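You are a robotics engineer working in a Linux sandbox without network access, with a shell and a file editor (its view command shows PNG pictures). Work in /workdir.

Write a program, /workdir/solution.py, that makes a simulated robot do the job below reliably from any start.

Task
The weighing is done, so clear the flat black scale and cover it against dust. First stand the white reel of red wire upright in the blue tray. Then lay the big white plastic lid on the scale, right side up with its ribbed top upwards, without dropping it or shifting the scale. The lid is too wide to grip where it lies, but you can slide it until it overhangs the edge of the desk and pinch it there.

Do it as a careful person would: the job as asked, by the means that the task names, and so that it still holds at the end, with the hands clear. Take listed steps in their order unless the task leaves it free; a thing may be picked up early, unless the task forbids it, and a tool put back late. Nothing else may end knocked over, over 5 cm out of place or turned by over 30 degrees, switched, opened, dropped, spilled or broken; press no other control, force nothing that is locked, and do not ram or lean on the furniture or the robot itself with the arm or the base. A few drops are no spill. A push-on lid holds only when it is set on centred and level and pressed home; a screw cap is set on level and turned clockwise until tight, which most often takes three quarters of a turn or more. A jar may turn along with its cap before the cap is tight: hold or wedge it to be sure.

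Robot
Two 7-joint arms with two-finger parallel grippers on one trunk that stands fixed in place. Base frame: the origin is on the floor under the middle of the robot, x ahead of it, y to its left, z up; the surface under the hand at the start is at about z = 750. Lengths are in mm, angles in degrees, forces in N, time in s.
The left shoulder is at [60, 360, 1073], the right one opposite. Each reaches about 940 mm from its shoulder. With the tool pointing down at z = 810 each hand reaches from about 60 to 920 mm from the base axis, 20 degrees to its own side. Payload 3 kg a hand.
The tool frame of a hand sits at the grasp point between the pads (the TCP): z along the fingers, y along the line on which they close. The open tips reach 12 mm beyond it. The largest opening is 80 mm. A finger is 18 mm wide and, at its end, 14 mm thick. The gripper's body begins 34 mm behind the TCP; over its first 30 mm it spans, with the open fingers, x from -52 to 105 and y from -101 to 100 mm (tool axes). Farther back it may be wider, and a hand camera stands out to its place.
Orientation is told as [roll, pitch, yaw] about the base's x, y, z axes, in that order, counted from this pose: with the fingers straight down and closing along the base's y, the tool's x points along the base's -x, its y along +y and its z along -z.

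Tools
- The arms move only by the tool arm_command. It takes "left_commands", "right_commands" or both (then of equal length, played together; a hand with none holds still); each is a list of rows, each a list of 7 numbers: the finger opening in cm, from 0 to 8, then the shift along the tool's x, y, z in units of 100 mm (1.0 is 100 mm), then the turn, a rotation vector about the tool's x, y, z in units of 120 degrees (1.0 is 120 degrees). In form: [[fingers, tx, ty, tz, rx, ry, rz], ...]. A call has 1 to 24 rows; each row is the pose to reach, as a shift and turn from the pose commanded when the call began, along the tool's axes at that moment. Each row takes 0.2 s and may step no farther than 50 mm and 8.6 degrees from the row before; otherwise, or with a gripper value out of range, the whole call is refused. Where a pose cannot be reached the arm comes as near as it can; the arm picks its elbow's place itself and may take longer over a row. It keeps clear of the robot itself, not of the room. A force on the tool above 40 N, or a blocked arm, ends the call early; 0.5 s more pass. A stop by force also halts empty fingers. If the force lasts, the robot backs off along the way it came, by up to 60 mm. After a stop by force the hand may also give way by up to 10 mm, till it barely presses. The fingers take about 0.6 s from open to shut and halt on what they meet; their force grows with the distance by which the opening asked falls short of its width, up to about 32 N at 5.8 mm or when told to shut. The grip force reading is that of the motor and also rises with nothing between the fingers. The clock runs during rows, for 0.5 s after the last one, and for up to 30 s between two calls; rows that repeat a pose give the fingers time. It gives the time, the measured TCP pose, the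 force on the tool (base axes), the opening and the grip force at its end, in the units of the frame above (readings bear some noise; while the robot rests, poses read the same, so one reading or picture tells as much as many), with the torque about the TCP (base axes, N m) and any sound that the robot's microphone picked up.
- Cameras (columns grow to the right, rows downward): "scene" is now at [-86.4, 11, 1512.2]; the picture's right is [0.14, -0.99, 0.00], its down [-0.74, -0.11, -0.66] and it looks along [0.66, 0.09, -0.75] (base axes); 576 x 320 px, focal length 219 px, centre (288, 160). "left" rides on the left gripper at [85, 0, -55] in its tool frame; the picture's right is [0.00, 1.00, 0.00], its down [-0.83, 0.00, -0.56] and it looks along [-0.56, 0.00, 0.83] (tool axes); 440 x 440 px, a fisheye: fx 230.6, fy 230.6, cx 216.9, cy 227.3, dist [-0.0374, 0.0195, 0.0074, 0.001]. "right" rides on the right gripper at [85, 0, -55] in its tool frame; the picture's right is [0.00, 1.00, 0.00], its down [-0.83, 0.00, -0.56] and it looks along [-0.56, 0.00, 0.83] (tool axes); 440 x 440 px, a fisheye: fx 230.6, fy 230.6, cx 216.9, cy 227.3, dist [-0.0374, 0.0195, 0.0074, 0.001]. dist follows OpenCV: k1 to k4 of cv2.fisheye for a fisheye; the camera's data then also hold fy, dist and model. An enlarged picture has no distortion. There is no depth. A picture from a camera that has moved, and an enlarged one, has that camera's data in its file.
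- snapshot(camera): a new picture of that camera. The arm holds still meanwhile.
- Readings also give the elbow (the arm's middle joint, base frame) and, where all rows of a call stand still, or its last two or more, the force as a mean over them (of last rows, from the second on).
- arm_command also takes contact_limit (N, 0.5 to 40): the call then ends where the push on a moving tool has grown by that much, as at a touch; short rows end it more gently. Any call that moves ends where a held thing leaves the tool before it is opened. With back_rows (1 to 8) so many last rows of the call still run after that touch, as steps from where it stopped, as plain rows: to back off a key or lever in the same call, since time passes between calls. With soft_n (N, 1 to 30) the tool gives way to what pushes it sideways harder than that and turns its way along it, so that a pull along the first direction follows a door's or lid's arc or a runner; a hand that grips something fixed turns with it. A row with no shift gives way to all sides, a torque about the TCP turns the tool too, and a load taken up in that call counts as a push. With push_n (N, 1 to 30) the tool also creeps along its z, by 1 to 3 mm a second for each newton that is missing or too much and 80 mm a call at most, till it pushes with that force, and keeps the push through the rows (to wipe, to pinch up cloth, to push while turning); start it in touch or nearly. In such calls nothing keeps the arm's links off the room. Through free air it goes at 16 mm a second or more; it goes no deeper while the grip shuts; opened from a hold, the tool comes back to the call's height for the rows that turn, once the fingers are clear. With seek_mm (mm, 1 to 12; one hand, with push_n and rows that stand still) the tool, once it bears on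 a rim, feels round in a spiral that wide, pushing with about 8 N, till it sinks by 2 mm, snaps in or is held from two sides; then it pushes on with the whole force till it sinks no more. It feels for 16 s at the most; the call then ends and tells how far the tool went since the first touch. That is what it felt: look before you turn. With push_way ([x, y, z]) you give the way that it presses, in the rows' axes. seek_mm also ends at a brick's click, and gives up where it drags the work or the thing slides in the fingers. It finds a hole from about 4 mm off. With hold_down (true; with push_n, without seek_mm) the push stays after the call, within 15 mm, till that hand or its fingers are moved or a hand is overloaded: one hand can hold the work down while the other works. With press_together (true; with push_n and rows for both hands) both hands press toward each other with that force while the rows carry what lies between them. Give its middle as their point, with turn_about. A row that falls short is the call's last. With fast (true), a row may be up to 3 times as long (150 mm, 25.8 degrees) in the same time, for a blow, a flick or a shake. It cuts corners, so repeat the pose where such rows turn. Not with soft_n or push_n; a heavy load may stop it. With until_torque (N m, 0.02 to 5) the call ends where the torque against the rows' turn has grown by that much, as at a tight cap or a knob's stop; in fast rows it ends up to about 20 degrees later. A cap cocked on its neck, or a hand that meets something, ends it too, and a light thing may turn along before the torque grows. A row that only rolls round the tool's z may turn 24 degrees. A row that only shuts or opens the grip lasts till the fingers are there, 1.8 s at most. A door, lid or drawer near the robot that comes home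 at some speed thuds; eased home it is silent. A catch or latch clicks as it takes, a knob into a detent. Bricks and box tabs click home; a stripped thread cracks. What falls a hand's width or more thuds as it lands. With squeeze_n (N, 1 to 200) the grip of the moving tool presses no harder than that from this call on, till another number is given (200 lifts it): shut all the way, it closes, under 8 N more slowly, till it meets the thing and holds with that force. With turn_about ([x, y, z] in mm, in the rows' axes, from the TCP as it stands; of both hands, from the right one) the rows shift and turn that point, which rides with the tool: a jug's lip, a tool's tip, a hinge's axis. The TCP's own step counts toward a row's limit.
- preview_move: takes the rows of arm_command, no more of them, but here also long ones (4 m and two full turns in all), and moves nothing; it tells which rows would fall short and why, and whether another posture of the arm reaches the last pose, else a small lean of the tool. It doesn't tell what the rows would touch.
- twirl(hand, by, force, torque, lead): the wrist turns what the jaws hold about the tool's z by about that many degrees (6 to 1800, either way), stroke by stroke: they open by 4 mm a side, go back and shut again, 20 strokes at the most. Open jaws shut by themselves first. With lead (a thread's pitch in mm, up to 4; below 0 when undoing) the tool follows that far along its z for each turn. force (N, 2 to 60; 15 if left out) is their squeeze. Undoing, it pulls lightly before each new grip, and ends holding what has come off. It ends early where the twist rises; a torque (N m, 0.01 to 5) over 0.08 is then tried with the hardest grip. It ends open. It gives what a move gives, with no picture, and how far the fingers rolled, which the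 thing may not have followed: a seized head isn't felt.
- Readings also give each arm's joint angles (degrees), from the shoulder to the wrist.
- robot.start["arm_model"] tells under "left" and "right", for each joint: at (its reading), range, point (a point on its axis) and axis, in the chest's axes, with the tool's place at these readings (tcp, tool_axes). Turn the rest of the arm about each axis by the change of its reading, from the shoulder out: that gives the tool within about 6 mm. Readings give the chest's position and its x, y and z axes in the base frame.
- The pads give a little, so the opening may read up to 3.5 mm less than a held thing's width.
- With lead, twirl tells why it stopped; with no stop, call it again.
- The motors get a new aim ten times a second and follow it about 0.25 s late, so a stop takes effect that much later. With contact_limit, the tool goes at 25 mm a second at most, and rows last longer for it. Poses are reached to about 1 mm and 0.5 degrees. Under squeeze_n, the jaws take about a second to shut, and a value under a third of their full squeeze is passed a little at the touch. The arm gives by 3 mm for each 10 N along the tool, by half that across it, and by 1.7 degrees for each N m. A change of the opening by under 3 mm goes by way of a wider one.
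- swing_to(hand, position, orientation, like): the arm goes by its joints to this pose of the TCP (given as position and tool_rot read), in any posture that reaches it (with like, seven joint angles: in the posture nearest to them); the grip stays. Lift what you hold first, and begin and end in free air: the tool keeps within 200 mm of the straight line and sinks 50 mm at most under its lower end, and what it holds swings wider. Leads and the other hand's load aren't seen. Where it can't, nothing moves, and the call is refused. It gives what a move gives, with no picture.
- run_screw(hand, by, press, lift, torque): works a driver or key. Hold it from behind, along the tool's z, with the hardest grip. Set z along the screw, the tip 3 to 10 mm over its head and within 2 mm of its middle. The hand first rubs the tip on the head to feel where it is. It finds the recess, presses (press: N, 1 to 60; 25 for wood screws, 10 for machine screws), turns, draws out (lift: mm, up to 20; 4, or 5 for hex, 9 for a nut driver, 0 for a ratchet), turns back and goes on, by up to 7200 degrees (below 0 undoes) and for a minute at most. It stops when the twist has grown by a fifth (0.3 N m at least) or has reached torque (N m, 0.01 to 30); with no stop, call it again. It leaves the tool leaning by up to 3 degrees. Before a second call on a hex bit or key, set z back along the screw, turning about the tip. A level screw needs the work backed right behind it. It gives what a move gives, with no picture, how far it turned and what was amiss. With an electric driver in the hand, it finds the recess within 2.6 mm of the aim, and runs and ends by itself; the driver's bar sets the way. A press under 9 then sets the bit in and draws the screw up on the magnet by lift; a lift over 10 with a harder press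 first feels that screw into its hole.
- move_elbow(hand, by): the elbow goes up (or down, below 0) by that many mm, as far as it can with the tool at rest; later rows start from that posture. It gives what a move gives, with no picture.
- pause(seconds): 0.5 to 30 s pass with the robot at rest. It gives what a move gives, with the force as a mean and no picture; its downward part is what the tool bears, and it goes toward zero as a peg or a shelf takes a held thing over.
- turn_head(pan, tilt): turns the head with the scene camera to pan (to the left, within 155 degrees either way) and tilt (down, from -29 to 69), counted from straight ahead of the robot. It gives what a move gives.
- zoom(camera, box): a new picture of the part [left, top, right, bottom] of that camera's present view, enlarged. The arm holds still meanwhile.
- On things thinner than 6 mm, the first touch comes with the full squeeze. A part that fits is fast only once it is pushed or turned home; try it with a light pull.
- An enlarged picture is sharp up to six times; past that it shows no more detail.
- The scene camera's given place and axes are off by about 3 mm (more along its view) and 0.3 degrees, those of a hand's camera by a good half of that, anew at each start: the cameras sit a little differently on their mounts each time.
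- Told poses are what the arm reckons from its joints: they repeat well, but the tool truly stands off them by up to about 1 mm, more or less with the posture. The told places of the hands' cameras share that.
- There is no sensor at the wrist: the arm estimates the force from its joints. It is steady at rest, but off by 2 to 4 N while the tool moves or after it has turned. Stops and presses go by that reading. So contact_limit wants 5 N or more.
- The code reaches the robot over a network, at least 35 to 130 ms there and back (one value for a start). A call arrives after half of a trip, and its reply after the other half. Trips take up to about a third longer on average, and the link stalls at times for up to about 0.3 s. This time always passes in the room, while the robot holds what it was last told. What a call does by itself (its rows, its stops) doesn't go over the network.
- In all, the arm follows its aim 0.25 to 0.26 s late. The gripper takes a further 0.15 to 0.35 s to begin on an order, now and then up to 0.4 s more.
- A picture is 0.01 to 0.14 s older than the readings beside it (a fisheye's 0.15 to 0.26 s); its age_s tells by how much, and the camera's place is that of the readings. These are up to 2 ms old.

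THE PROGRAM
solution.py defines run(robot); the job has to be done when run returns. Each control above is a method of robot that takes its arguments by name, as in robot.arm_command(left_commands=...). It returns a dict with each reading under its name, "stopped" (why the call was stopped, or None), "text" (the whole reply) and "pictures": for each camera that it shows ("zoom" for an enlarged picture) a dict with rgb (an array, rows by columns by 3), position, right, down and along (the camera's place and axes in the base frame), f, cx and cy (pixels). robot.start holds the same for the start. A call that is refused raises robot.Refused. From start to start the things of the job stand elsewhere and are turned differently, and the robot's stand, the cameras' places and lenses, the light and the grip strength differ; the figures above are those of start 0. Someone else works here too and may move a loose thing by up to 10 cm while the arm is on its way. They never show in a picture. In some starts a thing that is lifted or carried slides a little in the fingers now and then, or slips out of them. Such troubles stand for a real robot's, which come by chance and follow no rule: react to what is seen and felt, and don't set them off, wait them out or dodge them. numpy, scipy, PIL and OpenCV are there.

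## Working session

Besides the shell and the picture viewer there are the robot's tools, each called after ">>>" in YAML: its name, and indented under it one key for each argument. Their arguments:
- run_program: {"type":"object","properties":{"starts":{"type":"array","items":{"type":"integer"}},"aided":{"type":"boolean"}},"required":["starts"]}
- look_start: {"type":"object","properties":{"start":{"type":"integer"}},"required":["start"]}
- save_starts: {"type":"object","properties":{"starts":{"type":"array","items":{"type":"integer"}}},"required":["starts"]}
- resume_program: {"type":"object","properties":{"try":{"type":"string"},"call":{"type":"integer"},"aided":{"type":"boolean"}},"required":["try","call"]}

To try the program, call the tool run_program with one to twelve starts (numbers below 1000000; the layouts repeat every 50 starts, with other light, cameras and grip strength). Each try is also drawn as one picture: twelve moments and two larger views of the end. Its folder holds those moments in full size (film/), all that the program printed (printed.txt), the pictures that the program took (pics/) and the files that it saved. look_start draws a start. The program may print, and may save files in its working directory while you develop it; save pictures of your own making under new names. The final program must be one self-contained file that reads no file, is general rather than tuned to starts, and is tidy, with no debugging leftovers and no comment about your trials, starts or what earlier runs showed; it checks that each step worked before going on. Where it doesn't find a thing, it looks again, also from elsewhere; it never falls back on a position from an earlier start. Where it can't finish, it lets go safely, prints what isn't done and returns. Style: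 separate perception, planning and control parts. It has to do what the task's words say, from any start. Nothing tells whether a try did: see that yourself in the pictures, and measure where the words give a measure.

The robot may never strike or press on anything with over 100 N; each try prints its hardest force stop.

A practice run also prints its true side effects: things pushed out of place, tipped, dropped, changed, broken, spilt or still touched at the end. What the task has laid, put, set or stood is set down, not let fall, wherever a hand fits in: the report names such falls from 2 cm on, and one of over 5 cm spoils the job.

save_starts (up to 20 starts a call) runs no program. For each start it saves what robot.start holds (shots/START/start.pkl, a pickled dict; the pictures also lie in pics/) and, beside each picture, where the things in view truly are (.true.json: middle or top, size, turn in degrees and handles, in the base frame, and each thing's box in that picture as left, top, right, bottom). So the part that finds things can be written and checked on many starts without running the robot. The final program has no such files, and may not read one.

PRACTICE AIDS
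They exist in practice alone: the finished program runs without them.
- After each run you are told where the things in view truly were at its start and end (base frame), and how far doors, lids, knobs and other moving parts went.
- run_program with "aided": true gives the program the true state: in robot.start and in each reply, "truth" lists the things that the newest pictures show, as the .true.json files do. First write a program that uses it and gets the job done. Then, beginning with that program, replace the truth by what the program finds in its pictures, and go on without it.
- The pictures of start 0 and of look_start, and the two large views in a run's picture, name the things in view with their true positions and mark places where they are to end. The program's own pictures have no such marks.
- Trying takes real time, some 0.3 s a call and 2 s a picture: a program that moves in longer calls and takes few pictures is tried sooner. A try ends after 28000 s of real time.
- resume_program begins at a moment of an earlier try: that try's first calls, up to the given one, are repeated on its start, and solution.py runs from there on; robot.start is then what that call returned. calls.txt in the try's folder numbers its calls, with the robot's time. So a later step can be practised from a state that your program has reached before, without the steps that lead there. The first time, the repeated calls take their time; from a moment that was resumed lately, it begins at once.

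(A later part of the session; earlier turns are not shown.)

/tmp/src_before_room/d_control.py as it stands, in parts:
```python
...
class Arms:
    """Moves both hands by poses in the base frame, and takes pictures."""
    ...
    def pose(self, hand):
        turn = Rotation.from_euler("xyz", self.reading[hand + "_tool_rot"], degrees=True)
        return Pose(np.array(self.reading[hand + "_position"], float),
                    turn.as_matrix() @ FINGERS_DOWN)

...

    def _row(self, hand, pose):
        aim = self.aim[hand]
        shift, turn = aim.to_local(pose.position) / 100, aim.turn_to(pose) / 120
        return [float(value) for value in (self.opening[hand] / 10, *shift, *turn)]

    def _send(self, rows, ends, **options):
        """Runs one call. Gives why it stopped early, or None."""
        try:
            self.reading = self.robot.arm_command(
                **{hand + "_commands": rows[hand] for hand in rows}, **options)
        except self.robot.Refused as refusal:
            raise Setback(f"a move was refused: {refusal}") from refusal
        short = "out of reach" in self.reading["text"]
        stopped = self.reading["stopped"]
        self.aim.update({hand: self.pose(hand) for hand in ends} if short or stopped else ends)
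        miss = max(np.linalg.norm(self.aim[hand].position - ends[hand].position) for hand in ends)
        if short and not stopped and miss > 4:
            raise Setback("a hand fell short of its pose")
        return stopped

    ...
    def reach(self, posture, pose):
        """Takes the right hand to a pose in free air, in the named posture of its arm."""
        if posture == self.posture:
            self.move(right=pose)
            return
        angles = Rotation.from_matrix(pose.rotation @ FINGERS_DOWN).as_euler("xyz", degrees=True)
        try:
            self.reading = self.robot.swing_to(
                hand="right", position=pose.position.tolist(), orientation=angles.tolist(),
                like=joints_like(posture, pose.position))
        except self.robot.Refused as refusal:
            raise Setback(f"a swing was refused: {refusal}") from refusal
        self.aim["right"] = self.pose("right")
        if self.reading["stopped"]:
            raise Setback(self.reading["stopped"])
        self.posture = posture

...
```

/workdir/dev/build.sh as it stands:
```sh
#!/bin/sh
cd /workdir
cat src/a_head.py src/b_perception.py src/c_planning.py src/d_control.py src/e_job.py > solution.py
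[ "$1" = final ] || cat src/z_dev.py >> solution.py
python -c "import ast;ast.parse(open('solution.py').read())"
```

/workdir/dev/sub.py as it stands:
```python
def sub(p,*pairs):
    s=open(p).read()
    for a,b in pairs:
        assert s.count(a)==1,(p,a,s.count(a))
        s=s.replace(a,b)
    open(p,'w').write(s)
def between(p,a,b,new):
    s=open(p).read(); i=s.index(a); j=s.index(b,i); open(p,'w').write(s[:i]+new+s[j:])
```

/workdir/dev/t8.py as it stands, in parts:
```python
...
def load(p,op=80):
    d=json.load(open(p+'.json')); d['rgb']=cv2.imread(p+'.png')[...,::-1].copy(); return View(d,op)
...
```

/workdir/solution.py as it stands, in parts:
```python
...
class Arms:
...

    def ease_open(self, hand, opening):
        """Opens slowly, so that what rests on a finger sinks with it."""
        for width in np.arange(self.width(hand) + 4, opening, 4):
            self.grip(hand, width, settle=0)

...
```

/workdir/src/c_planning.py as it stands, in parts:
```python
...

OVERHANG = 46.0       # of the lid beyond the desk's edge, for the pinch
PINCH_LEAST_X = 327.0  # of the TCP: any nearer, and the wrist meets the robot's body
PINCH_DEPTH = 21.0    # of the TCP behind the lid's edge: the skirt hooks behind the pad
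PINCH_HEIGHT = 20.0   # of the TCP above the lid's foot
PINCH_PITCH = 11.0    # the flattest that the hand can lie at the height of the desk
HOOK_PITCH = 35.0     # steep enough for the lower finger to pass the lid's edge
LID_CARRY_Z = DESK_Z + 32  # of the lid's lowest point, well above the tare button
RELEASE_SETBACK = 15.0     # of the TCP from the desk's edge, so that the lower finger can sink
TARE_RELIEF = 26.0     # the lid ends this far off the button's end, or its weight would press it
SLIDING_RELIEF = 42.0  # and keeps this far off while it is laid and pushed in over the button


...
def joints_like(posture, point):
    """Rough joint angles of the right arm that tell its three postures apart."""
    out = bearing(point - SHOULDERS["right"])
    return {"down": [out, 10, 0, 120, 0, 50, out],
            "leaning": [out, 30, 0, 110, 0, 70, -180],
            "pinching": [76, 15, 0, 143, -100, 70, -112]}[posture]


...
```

>>> run_program:
  starts: [111,113,116,118,119,120,121,123,124,127]
  aided: false

```text
start 111: the program ran to its end; ended at 266 s after 151 calls; force stops 0; side effects: none; picture: runs/045_start111/film.png
truly, at the start (base frame, mm): red wire reel middle [560.0, 202.0, 791.0], turned -90.0 degrees; blue board tray top [840.0, -50.0, 752.0], turned -90.0 degrees; box lid middle [592.0, -119.0, 762.0], turned -100.0 degrees; parts scale middle [560.0, 220.0, 759.0], turned 180.0 degrees; parts scale tare button middle [505.0, 306.0, 769.0], slid to -0.0 (shut 0.0, open 2.0); pliers middle [693.0, 468.0, 758.0], turned -84.0 degrees; blue board tray middle [840.0, -50.0, 761.0], turned -90.0 degrees
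truly, at the end (base frame, mm): red wire reel middle [841.0, -50.0, 775.0], turned -117.0 degrees; blue board tray top [840.0, -50.0, 752.0], turned -90.0 degrees; box lid middle [558.0, 193.0, 764.0], turned -90.0 degrees; blue board tray middle [840.0, -50.0, 761.0], turned -90.0 degrees; supply lead plug middle [770.0, 115.0, 753.0], turned -90.0 degrees; driver power lead middle [971.0, -58.0, 752.0]; number 4 gate lead middle [973.0, -60.0, 752.0]; number 2 gate lead middle [983.0, -59.0, 753.0]; number 3 gate lead middle [988.0, -54.0, 753.0]; number 1 gate lead middle [992.0, -50.0, 752.0]; 4A gate lead plug middle [997.0, -152.0, 753.0], turned -110.0 degrees; green plug middle [941.0, -260.0, 753.0], turned -53.0 degrees; red plug middle [1006.0, -13.0, 753.0], turned 122.0 degrees; 2A gate lead plug middle [1013.0, -128.0, 753.0], turned 52.0 degrees; driver board middle [990.0, -205.0, 760.0], turned 91.0 degrees; 3A gate lead plug middle [1010.0, -147.0, 753.0], turned -133.0 degrees
truly, parts that move: parts scale tare button slides from 0 (shut) to 2 (open) mm: -0 at the start, -0 to 0.2 on the way, 0.2 at the end; bench supply voltage knob turns from 0 (shut) to 270 (open) degrees: 0 at the start, 0 to 0 on the way, 0 at the end; bench supply current limit knob turns from 0 (shut) to 270 (open) degrees: 135 at the start, 135 to 135 on the way, 135 at the end; bench supply power button slides from 0 (shut) to 2 (open) mm: -0 at the start, -0 to -0 on the way, -0 at the end; kit tester function knob turns from 0 (shut) to 270 (open) degrees: 0 at the start, 0 to 0 on the way, 0 at the end; pulse rate knob turns from 0 (shut) to 270 (open) degrees: 0 at the start, 0 to 0 on the way, 0 at the end
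Done: the reel stands in the tray and the lid covers the scale.

start 113: the program ran to its end; ended at 249 s after 132 calls; force stops 0; side effects: none; picture: runs/045_start113/film.png
truly, at the start (base frame, mm): red wire reel middle [610.0, 202.0, 791.0], turned -90.0 degrees; blue board tray top [890.0, -50.0, 752.0], turned -90.0 degrees; box lid middle [615.0, -122.0, 762.0], turned -171.0 degrees; parts scale middle [610.0, 220.0, 759.0], turned 180.0 degrees; parts scale tare button middle [555.0, 306.0, 769.0], slid to -0.0 (shut 0.0, open 2.0); pliers middle [743.0, 468.0, 758.0], turned -84.0 degrees; bench supply voltage knob middle [946.0, 246.0, 812.0], turned to 0.0 degrees (shut 0.0, open 270.0); bench supply current limit knob middle [946.0, 295.0, 812.0], turned to 135.0 degrees (shut 0.0, open 270.0)
truly, at the end (base frame, mm): red wire reel middle [886.0, -50.0, 775.0], turned -115.0 degrees; blue board tray top [890.0, -50.0, 752.0], turned -90.0 degrees; box lid middle [609.0, 191.0, 764.0], turned 90.0 degrees; blue board tray middle [890.0, -50.0, 761.0], turned -90.0 degrees; supply lead plug middle [820.0, 115.0, 753.0], turned -90.0 degrees; driver power lead middle [1021.0, -58.0, 752.0]; number 4 gate lead middle [1023.0, -60.0, 752.0]; number 2 gate lead middle [1033.0, -59.0, 753.0]; number 3 gate lead middle [1038.0, -54.0, 753.0]; number 1 gate lead middle [1042.0, -50.0, 752.0]; 4A gate lead plug middle [1047.0, -153.0, 753.0], turned -110.0 degrees; red plug middle [1056.0, -13.0, 753.0], turned 122.0 degrees; green plug middle [991.0, -260.0, 753.0], turned -53.0 degrees; 2A gate lead plug middle [1063.0, -128.0, 753.0], turned 52.0 degrees; driver board middle [1040.0, -205.0, 760.0], turned 91.0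 degrees; 3A gate lead plug middle [1060.0, -147.0, 753.0], turned -133.0 degrees
truly, parts that move: parts scale tare button slides from 0 (shut) to 2 (open) mm: -0 at the start, -0 to 0.1 on the way, 0.1 at the end; bench supply voltage knob turns from 0 (shut) to 270 (open) degrees: 0 at the start, 0 to 0 on the way, 0 at the end; bench supply current limit knob turns from 0 (shut) to 270 (open) degrees: 135 at the start, 135 to 135 on the way, 135 at the end; bench supply power button slides from 0 (shut) to 2 (open) mm: -0 at the start, -0 to -0 on the way, -0 at the end; kit tester function knob turns from 0 (shut) to 270 (open) degrees: 0 at the start, 0 to 0 on the way, 0 at the end
Done: the reel stands in the tray and the lid covers the scale.

start 116: the program ran to its end; ended at 214 s after 116 calls; force stops 0; side effects: none; picture: runs/045_start116/film.png
truly, at the start (base frame, mm): red wire reel middle [560.0, 152.0, 791.0], turned -90.0 degrees; blue board tray top [840.0, -100.0, 752.0], turned -90.0 degrees; box lid middle [599.0, -279.0, 762.0], turned -82.0 degrees; parts scale middle [560.0, 170.0, 759.0], turned -180.0 degrees; parts scale tare button middle [505.0, 256.0, 769.0], slid to -0.0 (shut 0.0, open 2.0); blue board tray middle [840.0, -100.0, 761.0], turned -90.0 degrees; pliers middle [693.0, 418.0, 758.0], turned -84.0 degrees; bench supply voltage knob middle [896.0, 196.0, 812.0], turned to 0.0 degrees (shut 0.0, open 270.0)
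truly, at the end (base frame, mm): red wire reel middle [836.0, -104.0, 775.0], turned -117.0 degrees; blue board tray top [840.0, -100.0, 752.0], turned -90.0 degrees; box lid middle [560.0, 144.0, 764.0], turned -90.0 degrees; blue board tray middle [840.0, -100.0, 761.0], turned -90.0 degrees; supply lead plug middle [770.0, 65.0, 753.0], turned -90.0 degrees; driver power lead middle [971.0, -108.0, 752.0]; number 4 gate lead middle [973.0, -110.0, 752.0]; number 2 gate lead middle [983.0, -109.0, 753.0]; number 3 gate lead middle [988.0, -104.0, 753.0]; number 1 gate lead middle [992.0, -100.0, 752.0]; 4A gate lead plug middle [997.0, -202.0, 753.0], turned -110.0 degrees; red plug middle [1006.0, -63.0, 753.0], turned 122.0 degrees; green plug middle [941.0, -310.0, 753.0], turned -53.0 degrees; 2A gate lead plug middle [1013.0, -177.0, 753.0], turned 52.0 degrees; driver board middle [990.0, -255.0, 760.0], turned 92.0 degrees; 3A gate lead plug middle [1010.0, -197.0, 753.0], turned -133.0 degrees
truly, parts that move: parts scale tare button slides from 0 (shut) to 2 (open) mm: -0 at the start, -0 to 0.2 on the way, 0.2 at the end; bench supply voltage knob turns from 0 (shut) to 270 (open) degrees: 0 at the start, 0 to 0 on the way, 0 at the end; bench supply current limit knob turns from 0 (shut) to 270 (open) degrees: 135 at the start, 135 to 135 on the way, 135 at the end; bench supply power button slides from 0 (shut) to 2 (open) mm: -0 at the start, -0 to -0 on the way, -0 at the end; kit tester function knob turns from 0 (shut) to 270 (open) degrees: 0 at the start, 0 to 0 on the way, 0 at the end
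Done: the reel stands in the tray and the lid covers the scale.

start 118: the program ran to its end; ended at 218 s after 117 calls; force stops 0; side effects: none; picture: runs/045_start118/film.png
truly, at the start (base frame, mm): red wire reel middle [510.0, 152.0, 791.0], turned -90.0 degrees; blue board tray top [790.0, -100.0, 752.0], turned -90.0 degrees; box lid middle [493.0, -300.0, 762.0], turned 84.0 degrees; parts scale middle [510.0, 170.0, 759.0], turned 180.0 degrees; parts scale tare button middle [455.0, 256.0, 769.0], slid to -0.0 (shut 0.0, open 2.0); bench supply voltage knob middle [846.0, 196.0, 812.0], turned to 0.0 degrees (shut 0.0, open 270.0); pliers middle [643.0, 418.0, 758.0], turned -84.0 degrees; bench supply current limit knob middle [846.0, 245.0, 812.0], turned to 135.0 degrees (shut 0.0, open 270.0); black supply lead middle [837.0, 122.0, 752.0]; red supply lead middle [844.0, 116.0, 752.0]; blue board tray middle [790.0, -100.0, 761.0], turned -90.0 degrees; cross screwdriver middle [795.0, 380.0, 765.0], turned -86.0 degrees; kit tester function knob middle [871.0, 329.0, 808.0], turned to 0.0 degrees (shut 0.0, open 270.0)
truly, at the end (base frame, mm): red wire reel middle [791.0, -100.0, 775.0], turned -119.0 degrees; blue board tray top [790.0, -100.0, 752.0], turned -90.0 degrees; box lid middle [506.0, 147.0, 764.0], turned 90.0 degrees; blue board tray middle [790.0, -100.0, 761.0], turned -90.0 degrees; supply lead plug middle [720.0, 65.0, 753.0], turned -90.0 degrees; driver power lead middle [921.0, -108.0, 752.0]; number 4 gate lead middle [923.0, -110.0, 752.0]; number 2 gate lead middle [933.0, -109.0, 753.0]; number 3 gate lead middle [938.0, -104.0, 753.0]; number 1 gate lead middle [942.0, -100.0,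 752.0]; 4A gate lead plug middle [947.0, -202.0, 753.0], turned -110.0 degrees; green plug middle [891.0, -310.0, 753.0], turned -53.0 degrees; red plug middle [956.0, -63.0, 753.0], turned 122.0 degrees; 2A gate lead plug middle [963.0, -178.0, 753.0], turned 52.0 degrees; driver board middle [940.0, -255.0, 760.0], turned 91.0 degrees; 3A gate lead plug middle [960.0, -197.0, 753.0], turned -133.0 degrees
truly, parts that move: parts scale tare button slides from 0 (shut) to 2 (open) mm: -0 at the start, -0 to 0.1 on the way, 0.1 at the end; bench supply voltage knob turns from 0 (shut) to 270 (open) degrees: 0 at the start, 0 to 0 on the way, 0 at the end; bench supply current limit knob turns from 0 (shut) to 270 (open) degrees: 135 at the start, 135 to 135 on the way, 135 at the end; kit tester function knob turns from 0 (shut) to 270 (open) degrees: 0 at the start, 0 to 0 on the way, 0 at the end; bench supply power button slides from 0 (shut) to 2 (open) mm: -0 at the start, -0 to -0 on the way, -0 at the end; pulse rate knob turns from 0 (shut) to 270 (open) degrees: 0 at the start, 0 to 0 on the way, 0 at the end; pulse width knob turns from 0 (shut) to 270 (open) degrees: 0 at the start, 0 to 0 on the way, 0 at the end
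Done: the reel stands in the tray and the lid covers the scale.

start 119: the program ran to its end; ended at 218 s after 117 calls; force stops 0; side effects: none; picture: runs/045_start119/film.png
truly, at the start (base frame, mm): red wire reel middle [510.0, 252.0, 791.0], turned -90.0 degrees; blue board tray top [790.0, 0.0, 752.0], turned -90.0 degrees; box lid middle [552.0, -202.0, 762.0], turned -91.0 degrees; parts scale middle [510.0, 270.0, 759.0], turned 180.0 degrees; parts scale tare button middle [455.0, 356.0, 769.0], slid to -0.0 (shut 0.0, open 2.0); bench supply voltage knob middle [846.0, 296.0, 812.0], turned to 0.0 degrees (shut 0.0, open 270.0); bench supply current limit knob middle [846.0, 345.0, 812.0], turned to 135.0 degrees (shut 0.0, open 270.0); pliers middle [643.0, 518.0, 758.0], turned -84.0 degrees; black supply lead middle [837.0, 222.0, 752.0]; red supply lead middle [844.0, 216.0, 752.0]; blue board tray middle [790.0, 0.0, 761.0], turned -90.0 degrees; kit tester function knob middle [871.0, 429.0, 808.0], turned to 0.0 degrees (shut 0.0, open 270.0); cross screwdriver middle [795.0, 480.0, 765.0], turned -86.0 degrees; bench supply middle [923.0, 320.0, 815.0], turned -90.0 degrees
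truly, at the end (base frame, mm): red wire reel middle [791.0, 1.0, 775.0], turned -119.0 degrees; blue board tray top [790.0, 0.0, 752.0], turned -90.0 degrees; box lid middle [507.0, 245.0, 764.0], turned -90.0 degrees; blue board tray middle [790.0, 0.0, 761.0], turned -90.0 degrees; supply lead plug middle [720.0, 165.0, 753.0], turned -90.0 degrees; driver power lead middle [921.0, -8.0, 752.0]; number 4 gate lead middle [923.0, -10.0, 752.0]; number 2 gate lead middle [933.0, -9.0, 753.0]; number 3 gate lead middle [938.0, -4.0, 753.0]; number 1 gate lead middle [942.0, 0.0, 752.0]; 4A gate lead plug middle [947.0, -102.0, 753.0], turned -110.0 degrees; green plug middle [891.0, -210.0, 753.0], turned -53.0 degrees; driver board middle [940.0, -155.0, 760.0], turned 91.0 degrees; 2A gate lead plug middle [963.0, -78.0, 753.0], turned 52.0 degrees; 3A gate lead plug middle [960.0, -97.0, 753.0], turned -133.0 degrees; red plug middle [956.0, 37.0, 753.0], turned 122.0 degrees
truly, parts that move: parts scale tare button slides from 0 (shut) to 2 (open) mm: -0 at the start, -0 to 0.2 on the way, 0.2 at the end; bench supply voltage knob turns from 0 (shut) to 270 (open) degrees: 0 at the start, 0 to 0 on the way, 0 at the end; bench supply current limit knob turns from 0 (shut) to 270 (open) degrees: 135 at the start, 135 to 135 on the way, 135 at the end; kit tester function knob turns from 0 (shut) to 270 (open) degrees: 0 at the start, 0 to 0 on the way, 0 at the end; bench supply power button slides from 0 (shut) to 2 (open) mm: -0 at the start, -0 to -0 on the way, -0 at the end; pulse rate knob turns from 0 (shut) to 270 (open) degrees: 0 at the start, 0 to 0 on the way, 0 at the end; pulse width knob turns from 0 (shut) to 270 (open) degrees: 0 at the start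, 0 to 0 on the way, 0 at the end
Done: the reel stands in the tray and the lid covers the scale.

start 120: the program ran to its end; ended at 222 s after 122 calls; force stops 0; side effects: none; picture: runs/045_start120/film.png
truly, at the start (base frame, mm): red wire reel middle [510.0, 202.0, 791.0], turned -90.0 degrees; blue board tray top [790.0, -50.0, 752.0], turned -90.0 degrees; box lid middle [516.0, -120.0, 762.0], turned 93.0 degrees; parts scale middle [510.0, 220.0, 759.0], turned 180.0 degrees; parts scale tare button middle [455.0, 306.0, 769.0], slid to -0.0 (shut 0.0, open 2.0); pliers middle [643.0, 468.0, 758.0], turned -84.0 degrees; blue board tray middle [790.0, -50.0, 761.0], turned -90.0 degrees; bench supply voltage knob middle [846.0, 246.0, 812.0], turned to 0.0 degrees (shut 0.0, open 270.0); bench supply current limit knob middle [846.0, 295.0, 812.0], turned to 135.0 degrees (shut 0.0, open 270.0); cross screwdriver middle [795.0, 430.0, 765.0], turned -86.0 degrees; kit tester function knob middle [871.0, 379.0, 808.0], turned to 0.0 degrees (shut 0.0, open 270.0); black supply lead middle [837.0, 172.0, 752.0]; red supply lead middle [844.0, 166.0, 752.0]
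truly, at the end (base frame, mm): red wire reel middle [791.0, -50.0, 775.0], turned -117.0 degrees; blue board tray top [790.0, -50.0, 752.0], turned -90.0 degrees; box lid middle [509.0, 194.0, 764.0], turned 90.0 degrees; blue board tray middle [790.0, -50.0, 761.0], turned -90.0 degrees; supply lead plug middle [720.0, 115.0, 753.0], turned -90.0 degrees; driver power lead middle [921.0, -58.0, 752.0]; number 4 gate lead middle [923.0, -60.0, 752.0]; number 2 gate lead middle [933.0, -59.0, 753.0]; number 3 gate lead middle [938.0, -54.0, 753.0]; number 1 gate lead middle [942.0, -50.0, 752.0]; 4A gate lead plug middle [947.0, -152.0, 753.0], turned -110.0 degrees; green plug middle [891.0, -260.0, 753.0], turned -53.0 degrees; red plug middle [956.0, -13.0, 753.0], turned 122.0 degrees; 2A gate lead plug middle [963.0, -128.0, 753.0], turned 52.0 degrees; driver board middle [940.0, -205.0, 760.0], turned 91.0 degrees; 3A gate lead plug middle [960.0, -147.0, 753.0], turned -133.0 degrees
truly, parts that move: parts scale tare button slides from 0 (shut) to 2 (open) mm: -0 at the start, -0 to 0.2 on the way, 0.2 at the end; bench supply voltage knob turns from 0 (shut) to 270 (open) degrees: 0 at the start, 0 to 0 on the way, 0 at the end; bench supply current limit knob turns from 0 (shut) to 270 (open) degrees: 135 at the start, 135 to 135 on the way, 135 at the end; kit tester function knob turns from 0 (shut) to 270 (open) degrees: 0 at the start, 0 to 0 on the way, 0 at the end; bench supply power button slides from 0 (shut) to 2 (open) mm: -0 at the start, -0 to -0 on the way, -0 at the end
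Done: the reel stands in the tray and the lid covers the scale.

start 121: the program ran to its end; ended at 215 s after 117 calls; force stops 0; side effects: none; picture: runs/045_start121/film.png
truly, at the start (base frame, mm): red wire reel middle [560.0, 202.0, 791.0], turned -90.0 degrees; blue board tray top [840.0, -50.0, 752.0], turned -90.0 degrees; box lid middle [559.0, -217.0, 762.0], turned -99.0 degrees; parts scale middle [560.0, 220.0, 759.0], turned -180.0 degrees; parts scale tare button middle [505.0, 306.0, 769.0], slid to -0.0 (shut 0.0, open 2.0); pliers middle [693.0, 468.0, 758.0], turned -84.0 degrees; blue board tray middle [840.0, -50.0, 761.0], turned -90.0 degrees; bench supply current limit knob middle [896.0, 295.0, 812.0], turned to 135.0 degrees (shut 0.0, open 270.0); cross screwdriver middle [845.0, 430.0, 765.0], turned -86.0 degrees; bench supply voltage knob middle [896.0, 246.0, 812.0], turned to 0.0 degrees (shut 0.0, open 270.0); supply lead plug middle [770.0, 115.0, 753.0], turned -90.0 degrees; kit tester function knob middle [921.0, 379.0, 808.0], turned to 0.0 degrees (shut 0.0, open 270.0); practice board middle [760.0, 610.0, 753.0], turned -82.0 degrees; driver board middle [990.0, -205.0, 760.0], turned 92.0 degrees; number 4 gate lead middle [973.0, -60.0, 752.0]; black supply lead middle [887.0, 172.0, 752.0]
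truly, at the end (base frame, mm): red wire reel middle [841.0, -50.0, 775.0], turned -117.0 degrees; blue board tray top [840.0, -50.0, 752.0], turned -90.0 degrees; box lid middle [557.0, 191.0, 764.0], turned -90.0 degrees; blue board tray middle [840.0, -50.0, 761.0], turned -90.0 degrees; supply lead plug middle [770.0, 115.0, 753.0], turned -90.0 degrees; driver power lead middle [971.0, -58.0, 752.0]; number 4 gate lead middle [973.0, -60.0, 752.0]; number 2 gate lead middle [983.0, -59.0, 753.0]; number 3 gate lead middle [988.0, -54.0, 753.0]; number 1 gate lead middle [992.0, -50.0, 752.0]; 4A gate lead plug middle [997.0, -152.0, 753.0], turned -110.0 degrees; red plug middle [1006.0, -13.0, 753.0], turned 122.0 degrees; green plug middle [941.0, -260.0, 753.0], turned -53.0 degrees; 2A gate lead plug middle [1013.0, -127.0, 753.0], turned 52.0 degrees; driver board middle [990.0, -205.0, 760.0], turned 92.0 degrees; 3A gate lead plug middle [1010.0, -147.0, 753.0], turned -133.0 degrees
truly, parts that move: parts scale tare button slides from 0 (shut) to 2 (open) mm: -0 at the start, -0 to 0.2 on the way, 0.2 at the end; bench supply current limit knob turns from 0 (shut) to 270 (open) degrees: 135 at the start, 135 to 135 on the way, 135 at the end; bench supply voltage knob turns from 0 (shut) to 270 (open) degrees: 0 at the start, 0 to 0 on the way, 0 at the end; kit tester function knob turns from 0 (shut) to 270 (open) degrees: 0 at the start, 0 to 0 on the way, 0 at the end; bench supply power button slides from 0 (shut) to 2 (open) mm: -0 at the start, -0 to -0 on the way, -0 at the end; pulse rate knob turns from 0 (shut) to 270 (open) degrees: 0 at the start, 0 to 0 on the way, 0 at the end; pulse width knob turns from 0 (shut) to 270 (open) degrees: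 0 at the start, 0 to 0 on the way, 0 at the end
Done: the reel stands in the tray and the lid covers the scale.

start 123: the program ran to its end; ended at 215 s after 116 calls; force stops 0; side effects: none; picture: runs/045_start123/film.png
truly, at the start (base frame, mm): red wire reel middle [510.0, 202.0, 791.0], turned -90.0 degrees; blue board tray top [790.0, -50.0, 752.0], turned -90.0 degrees; box lid middle [478.0, -247.0, 762.0], turned -83.0 degrees; parts scale middle [510.0, 220.0, 759.0], turned 180.0 degrees; parts scale tare button middle [455.0, 306.0, 769.0], slid to -0.0 (shut 0.0, open 2.0); pliers middle [643.0, 468.0, 758.0], turned -84.0 degrees; bench supply voltage knob middle [846.0, 246.0, 812.0], turned to 0.0 degrees (shut 0.0, open 270.0); bench supply current limit knob middle [846.0, 295.0, 812.0], turned to 135.0 degrees (shut 0.0, open 270.0); black supply lead middle [837.0, 172.0, 752.0]; cross screwdriver middle [795.0, 430.0, 765.0], turned -86.0 degrees; red supply lead middle [844.0, 166.0, 752.0]; kit tester function knob middle [871.0, 379.0, 808.0], turned to 0.0 degrees (shut 0.0, open 270.0); bench supply middle [923.0, 270.0, 815.0], turned -90.0 degrees; blue board tray middle [790.0, -50.0, 761.0], turned -90.0 degrees
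truly, at the end (base frame, mm): red wire reel middle [791.0, -48.0, 775.0], turned -118.0 degrees; blue board tray top [790.0, -50.0, 752.0], turned -90.0 degrees; box lid middle [507.0, 189.0, 764.0], turned -90.0 degrees; blue board tray middle [790.0, -50.0, 761.0], turned -90.0 degrees; supply lead plug middle [720.0, 115.0, 753.0], turned -90.0 degrees; driver power lead middle [921.0, -58.0, 752.0]; number 4 gate lead middle [923.0, -60.0, 752.0]; number 2 gate lead middle [933.0, -59.0, 753.0]; number 3 gate lead middle [938.0, -54.0, 753.0]; number 1 gate lead middle [942.0, -50.0, 752.0]; 4A gate lead plug middle [947.0, -152.0, 753.0], turned -110.0 degrees; red plug middle [956.0, -13.0, 753.0], turned 122.0 degrees; green plug middle [891.0, -260.0, 753.0], turned -53.0 degrees; 2A gate lead plug middle [963.0, -128.0, 753.0], turned 52.0 degrees; driver board middle [940.0, -205.0, 760.0], turned 91.0 degrees; 3A gate lead plug middle [960.0, -147.0, 753.0], turned -133.0 degrees
truly, parts that move: parts scale tare button slides from 0 (shut) to 2 (open) mm: -0 at the start, -0 to 0.1 on the way, 0.1 at the end; bench supply voltage knob turns from 0 (shut) to 270 (open) degrees: 0 at the start, 0 to 0 on the way, 0 at the end; bench supply current limit knob turns from 0 (shut) to 270 (open) degrees: 135 at the start, 135 to 135 on the way, 135 at the end; kit tester function knob turns from 0 (shut) to 270 (open) degrees: 0 at the start, 0 to 0 on the way, 0 at the end; bench supply power button slides from 0 (shut) to 2 (open) mm: -0 at the start, -0 to -0 on the way, -0 at the end
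Done: the reel stands in the tray and the lid covers the scale.

start 124: the program ran to its end; ended at 215 s after 114 calls; force stops 0; side effects: none; picture: runs/045_start124/film.png
truly, at the start (base frame, mm): red wire reel middle [560.0, 202.0, 791.0], turned -90.0 degrees; blue board tray top [840.0, -50.0, 752.0], turned -90.0 degrees; box lid middle [569.0, -112.0, 762.0], turned 101.0 degrees; parts scale middle [560.0, 220.0, 759.0], turned 180.0 degrees; parts scale tare button middle [505.0, 306.0, 769.0], slid to -0.0 (shut 0.0, open 2.0); pliers middle [693.0, 468.0, 758.0], turned -84.0 degrees; blue board tray middle [840.0, -50.0, 761.0], turned -90.0 degrees; bench supply voltage knob middle [896.0, 246.0, 812.0], turned to 0.0 degrees (shut 0.0, open 270.0); bench supply current limit knob middle [896.0, 295.0, 812.0], turned to 135.0 degrees (shut 0.0, open 270.0)
truly, at the end (base frame, mm): red wire reel middle [842.0, -50.0, 775.0], turned -116.0 degrees; blue board tray top [840.0, -50.0, 752.0], turned -90.0 degrees; box lid middle [559.0, 194.0, 764.0], turned 90.0 degrees; blue board tray middle [840.0, -50.0, 761.0], turned -90.0 degrees; supply lead plug middle [770.0, 115.0, 753.0], turned -90.0 degrees; driver power lead middle [971.0, -58.0, 752.0]; number 4 gate lead middle [973.0, -60.0, 752.0]; number 2 gate lead middle [983.0, -59.0, 753.0]; number 3 gate lead middle [988.0, -54.0, 753.0]; number 1 gate lead middle [992.0, -50.0, 752.0]; 4A gate lead plug middle [997.0, -152.0, 753.0], turned -110.0 degrees; green plug middle [941.0, -260.0, 753.0], turned -53.0 degrees; red plug middle [1006.0, -13.0, 753.0], turned 122.0 degrees; 2A gate lead plug middle [1013.0, -128.0, 753.0], turned 52.0 degrees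; driver board middle [990.0, -205.0, 760.0], turned 91.0 degrees; 3A gate lead plug middle [1010.0, -147.0, 753.0], turned -133.0 degrees
truly, parts that move: parts scale tare button slides from 0 (shut) to 2 (open) mm: -0 at the start, -0 to 0.1 on the way, 0.1 at the end; bench supply voltage knob turns from 0 (shut) to 270 (open) degrees: 0 at the start, 0 to 0 on the way, 0 at the end; bench supply current limit knob turns from 0 (shut) to 270 (open) degrees: 135 at the start, 135 to 135 on the way, 135 at the end; bench supply power button slides from 0 (shut) to 2 (open) mm: -0 at the start, -0 to -0 on the way, -0 at the end; kit tester function knob turns from 0 (shut) to 270 (open) degrees: 0 at the start, 0 to 0 on the way, 0 at the end
Done: the reel stands in the tray and the lid covers the scale.

start 127: the program ran to its end; ended at 215 s after 116 calls; force stops 0; side effects: none; picture: runs/045_start127/film.png
truly, at the start (base frame, mm): red wire reel middle [560.0, 252.0, 791.0], turned -90.0 degrees; blue board tray top [840.0, 0.0, 752.0], turned -90.0 degrees; box lid middle [600.0, -197.0, 762.0], turned -93.0 degrees; parts scale middle [560.0, 270.0, 759.0], turned 180.0 degrees; parts scale tare button middle [505.0, 356.0, 769.0], slid to -0.0 (shut 0.0, open 2.0); pliers middle [693.0, 518.0, 758.0], turned -84.0 degrees; bench supply current limit knob middle [896.0, 345.0, 812.0], turned to 135.0 degrees (shut 0.0, open 270.0); bench supply voltage knob middle [896.0, 296.0, 812.0], turned to 0.0 degrees (shut 0.0, open 270.0); cross screwdriver middle [845.0, 480.0, 765.0], turned -86.0 degrees
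truly, at the end (base frame, mm): red wire reel middle [845.0, 1.0, 775.0], turned -116.0 degrees; blue board tray top [840.0, 0.0, 752.0], turned -90.0 degrees; box lid middle [562.0, 244.0, 764.0], turned -90.0 degrees; blue board tray middle [840.0, 0.0, 761.0], turned -90.0 degrees; supply lead plug middle [770.0, 165.0, 753.0], turned -90.0 degrees; driver power lead middle [971.0, -8.0, 752.0]; number 4 gate lead middle [973.0, -10.0, 752.0]; number 2 gate lead middle [983.0, -9.0, 753.0]; number 3 gate lead middle [988.0, -4.0, 753.0]; number 1 gate lead middle [992.0, 0.0, 752.0]; 4A gate lead plug middle [997.0, -102.0, 753.0], turned -110.0 degrees; green plug middle [941.0, -210.0, 753.0], turned -53.0 degrees; driver board middle [990.0, -155.0, 760.0], turned 91.0 degrees; 2A gate lead plug middle [1013.0, -78.0, 753.0], turned 52.0 degrees; red plug middle [1006.0, 37.0, 753.0], turned 122.0 degrees; 3A gate lead plug middle [1010.0, -97.0, 753.0], turned -133.0 degrees
truly, parts that move: parts scale tare button slides from 0 (shut) to 2 (open) mm: -0 at the start, -0 to 0.2 on the way, 0.2 at the end; bench supply current limit knob turns from 0 (shut) to 270 (open) degrees: 135 at the start, 135 to 135 on the way, 135 at the end; bench supply voltage knob turns from 0 (shut) to 270 (open) degrees: 0 at the start, 0 to 0 on the way, 0 at the end; bench supply power button slides from 0 (shut) to 2 (open) mm: -0 at the start, -0 to -0 on the way, -0 at the end; kit tester function knob turns from 0 (shut) to 270 (open) degrees: 0 at the start, 0 to 0 on the way, 0 at the end; pulse rate knob turns from 0 (shut) to 270 (open) degrees: 0 at the start, 0 to 0 on the way, 0 at the end; pulse width knob turns from 0 (shut) to 270 (open) degrees: 0 at the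 start, 0 to 0 on the way, 0 at the end
! 73 grip<ease_open<lay_lid_down  right hand out of reach, approached as far as the arm can: row 1 (row 1: the arm can't take that pose from this posture; short by 0.0 mm and 3.0 degrees)
Done: the reel stands in the tray and the lid covers the scale.
```

```bash
cd /workdir; ls runs | grep ^045; grep -il "click\|heard" runs/045_*/log.txt; echo "(click grep done)"; python -m pyflakes --version 2>/dev/null; cat runs/045_start113/printed.txt; head -5 runs/045_start113/calls.txt
```

```text
045_start111
045_start113
045_start116
045_start118
045_start119
045_start120
045_start121
045_start123
045_start124
045_start127
(click grep done)
Done: the reel stands in the tray and the lid covers the scale.
1 1.4 s arm_command
2 1.5 s snapshot
3 4.7 s snapshot
4 7.6 s arm_command
5 12.1 s swing_to
```

View /workdir/runs/045_start113/film.png

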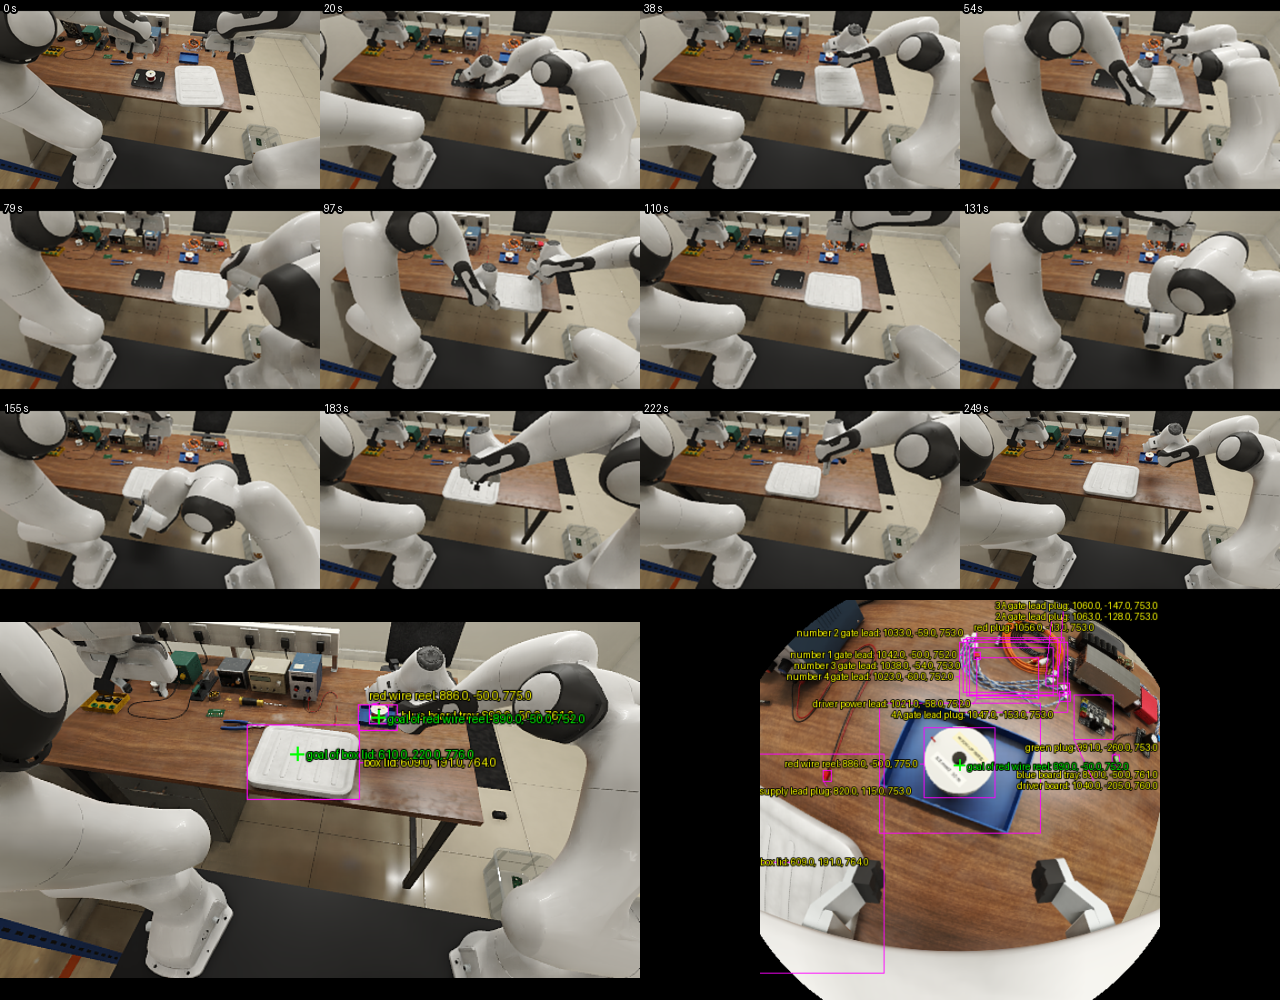

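```bash
cd /workdir; grep -h "heard" runs/*/log.txt | sed 's/.*\] *//' | sort | uniq -c | sort -rn | head -12
python - <<'E'
import pickle,glob
p=sorted(glob.glob('shots/*/start.pkl'))[0]
d=pickle.load(open(p,'rb')); print([k for k in d])
E
dev/build.sh final
python - <<'E'
import ast,re
s=open('/workdir/solution.py').read(); t=ast.parse(s)
names=set()
for n in ast.walk(t):
    if isinstance(n,(ast.FunctionDef,ast.ClassDef)): names.add(n.name)
    if isinstance(n,ast.Name) and isinstance(n.ctx,ast.Store): names.add(n.id)
    if isinstance(n,ast.arg): names.add(n.arg)
    if isinstance(n,ast.alias): names.add((n.asname or n.name).split('.')[0])
    if isinstance(n,ast.Attribute) and isinstance(n.ctx,ast.Store): names.add(n.attr)
print('used once:',[n for n in sorted(names) if len(re.findall(r'\b'+n+r'\b',s))<2])
for f in ast.walk(t):
    if isinstance(f,ast.FunctionDef):
        st={n.id for n in ast.walk(f) if isinstance(n,ast.Name) and isinstance(n.ctx,ast.Store)}|{a.arg for a in f.args.args}
        ld={n.id for n in ast.walk(f) if isinstance(n,ast.Name) and isinstance(n.ctx,ast.Load)}
        u=st-ld-{'_','self'}
        if u: print(f.name,u)
print('open(' in s.replace('ease_open(',''), len(s.splitlines()))
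E
grep -n -i "sound\|click" dev/*.py | head
```

```text
      8 heard: click
['stopped', 'text', 'time', 'left_position', 'left_tool_rot', 'left_wrist_force', 'left_torque', 'left_width', 'left_gripper_force', 'left_joint angles', 'left_elbow', 'right_position', 'right_tool_rot', 'right_wrist_force', 'right_torque', 'right_width', 'right_gripper_force', 'right_joint angles', 'right_elbow', 'chest position', 'chest axes', 'head pan, tilt', 'pictures', 'arm_model']
used once: ['run']
False 1311
dev/base2.py:26:        L=s.last; print(tag,h,'t',L['time'],L[h+'_position'],L[h+'_tool_rot'],'F',L.get(h+'_mean force',L[h+'_wrist_force']),'T',L[h+'_torque'],'w',L[h+'_width'],L[h+'_gripper_force'],'q',[int(v) for v in L[h+'_joint angles']],'stop',L['stopped'],*[l for l in L['text'].split('\n') if 'reach' in l or 'sound' in l or 'heard' in l])
dev/base3.py:26:        L=s.last; print(tag,h,'t',L['time'],L[h+'_position'],L[h+'_tool_rot'],'F',L.get(h+'_mean force',L[h+'_wrist_force']),'T',L[h+'_torque'],'w',L[h+'_width'],L[h+'_gripper_force'],'q',[int(v) for v in L[h+'_joint angles']],'stop',L['stopped'],*[l for l in L['text'].split('\n') if 'reach' in l or 'sound' in l or 'heard' in l])
dev/e5.py:18:        c1 = 'click' in t
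dev/e5.py:20:        c2 = 'click' in a.reading['text']
dev/e6.py:16:        c = 'click' in a.reading['text']
dev/e7.py:26:                heard |= 'click' in a.reading['text']
dev/e7.py:29:        marks += 'C' if 'click' in a.reading['text'] else '.'
```

```bash
cd /workdir; python - <<'E'
exec(open('dev/sub.py').read())
sub('src/d_control.py',
('''    def _row(self, hand, pose):''',
'''    def _take_in(self, reading):
        """Keeps a move's readings and reports any sound, since nothing here should make one."""
        self.reading = reading
        for line in reading["text"].splitlines():
            if "heard" in line:
                print(f"Warning, at {reading['time']:.0f} s the robot {line.strip()}.")

    def _row(self, hand, pose):'''),
('''            self.reading = self.robot.arm_command(
                **{hand + "_commands": rows[hand] for hand in rows}, **options)
''','''            self._take_in(self.robot.arm_command(
                **{hand + "_commands": rows[hand] for hand in rows}, **options))
'''),
('''            self.reading = self.robot.swing_to(
                hand="right", position=pose.position.tolist(), orientation=angles.tolist(),
                like=joints_like(posture, pose.position))
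''','''            self._take_in(self.robot.swing_to(
                hand="right", position=pose.position.tolist(), orientation=angles.tolist(),
                like=joints_like(posture, pose.position)))
'''))
sub('src/c_planning.py',
('''OVERHANG = 46.0       # of the lid beyond the desk's edge, for the pinch
PINCH_LEAST_X = 327.0  # of the TCP: any nearer, and the wrist meets the robot's body
PINCH_DEPTH = 21.0    # of the TCP behind the lid's edge: the skirt hooks behind the pad
PINCH_HEIGHT = 20.0   # of the TCP above the lid's foot
PINCH_PITCH = 11.0    # the flattest that the hand can lie at the height of the desk
HOOK_PITCH = 35.0     # steep enough for the lower finger to pass the lid's edge
LID_CARRY_Z''','''OVERHANG = 46.0        # of the lid beyond the desk's edge, for the pinch
PINCH_LEAST_X = 327.0  # of the TCP: any nearer, and the wrist meets the robot's body
PINCH_DEPTH = 21.0     # of the TCP behind the lid's edge: the skirt hooks behind the pad
PINCH_HEIGHT = 20.0    # of the TCP above the lid's foot
PINCH_PITCH = 11.0     # the flattest that the hand can lie at the height of the desk
HOOK_PITCH = 35.0      # steep enough for the lower finger to pass the lid's edge

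LID_CARRY_Z'''),
('''TARE_RELIEF = 26.0     # the lid ends this far off the button's end, or its weight would press it
SLIDING_RELIEF = 42.0  # and keeps this far off while it is laid and pushed in over the button
''','''TARE_RELIEF = 26.0         # of the lid's middle from the scale's, so as not to weigh on the button
SLIDING_RELIEF = 42.0      # the same, while the lid is laid and pushed in over the button
'''))
E
dev/build.sh final; awk 'length>100{print FILENAME": "FNR}' solution.py; grep -n "development\|_Proxy\|truth\|open(" solution.py; md5sum solution.py; cp solution.py dev/final_candidate.py
python - <<'E'
import importlib.util,pickle,glob
s=importlib.util.spec_from_file_location('sol','/workdir/solution.py'); m=importlib.util.module_from_spec(s)
import sys; sys.modules['sol']=m; s.loader.exec_module(m)
class R: start=pickle.load(open(sorted(glob.glob('/workdir/shots/*/start.pkl'))[0],'rb'))
a=m.Arms(R); a._take_in({**R.start,'text':'time: 3\nheard: click\n','time':3.0}); a._take_in(R.start); print('ok')
E
```

```text
853:    def ease_open(self, hand, opening):
1243:            arms.ease_open("right", 48)
eedfd61b9d4d5cf7e7e3923a94d199c6  solution.py
Warning, at 3 s the robot heard: click.
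ok
```

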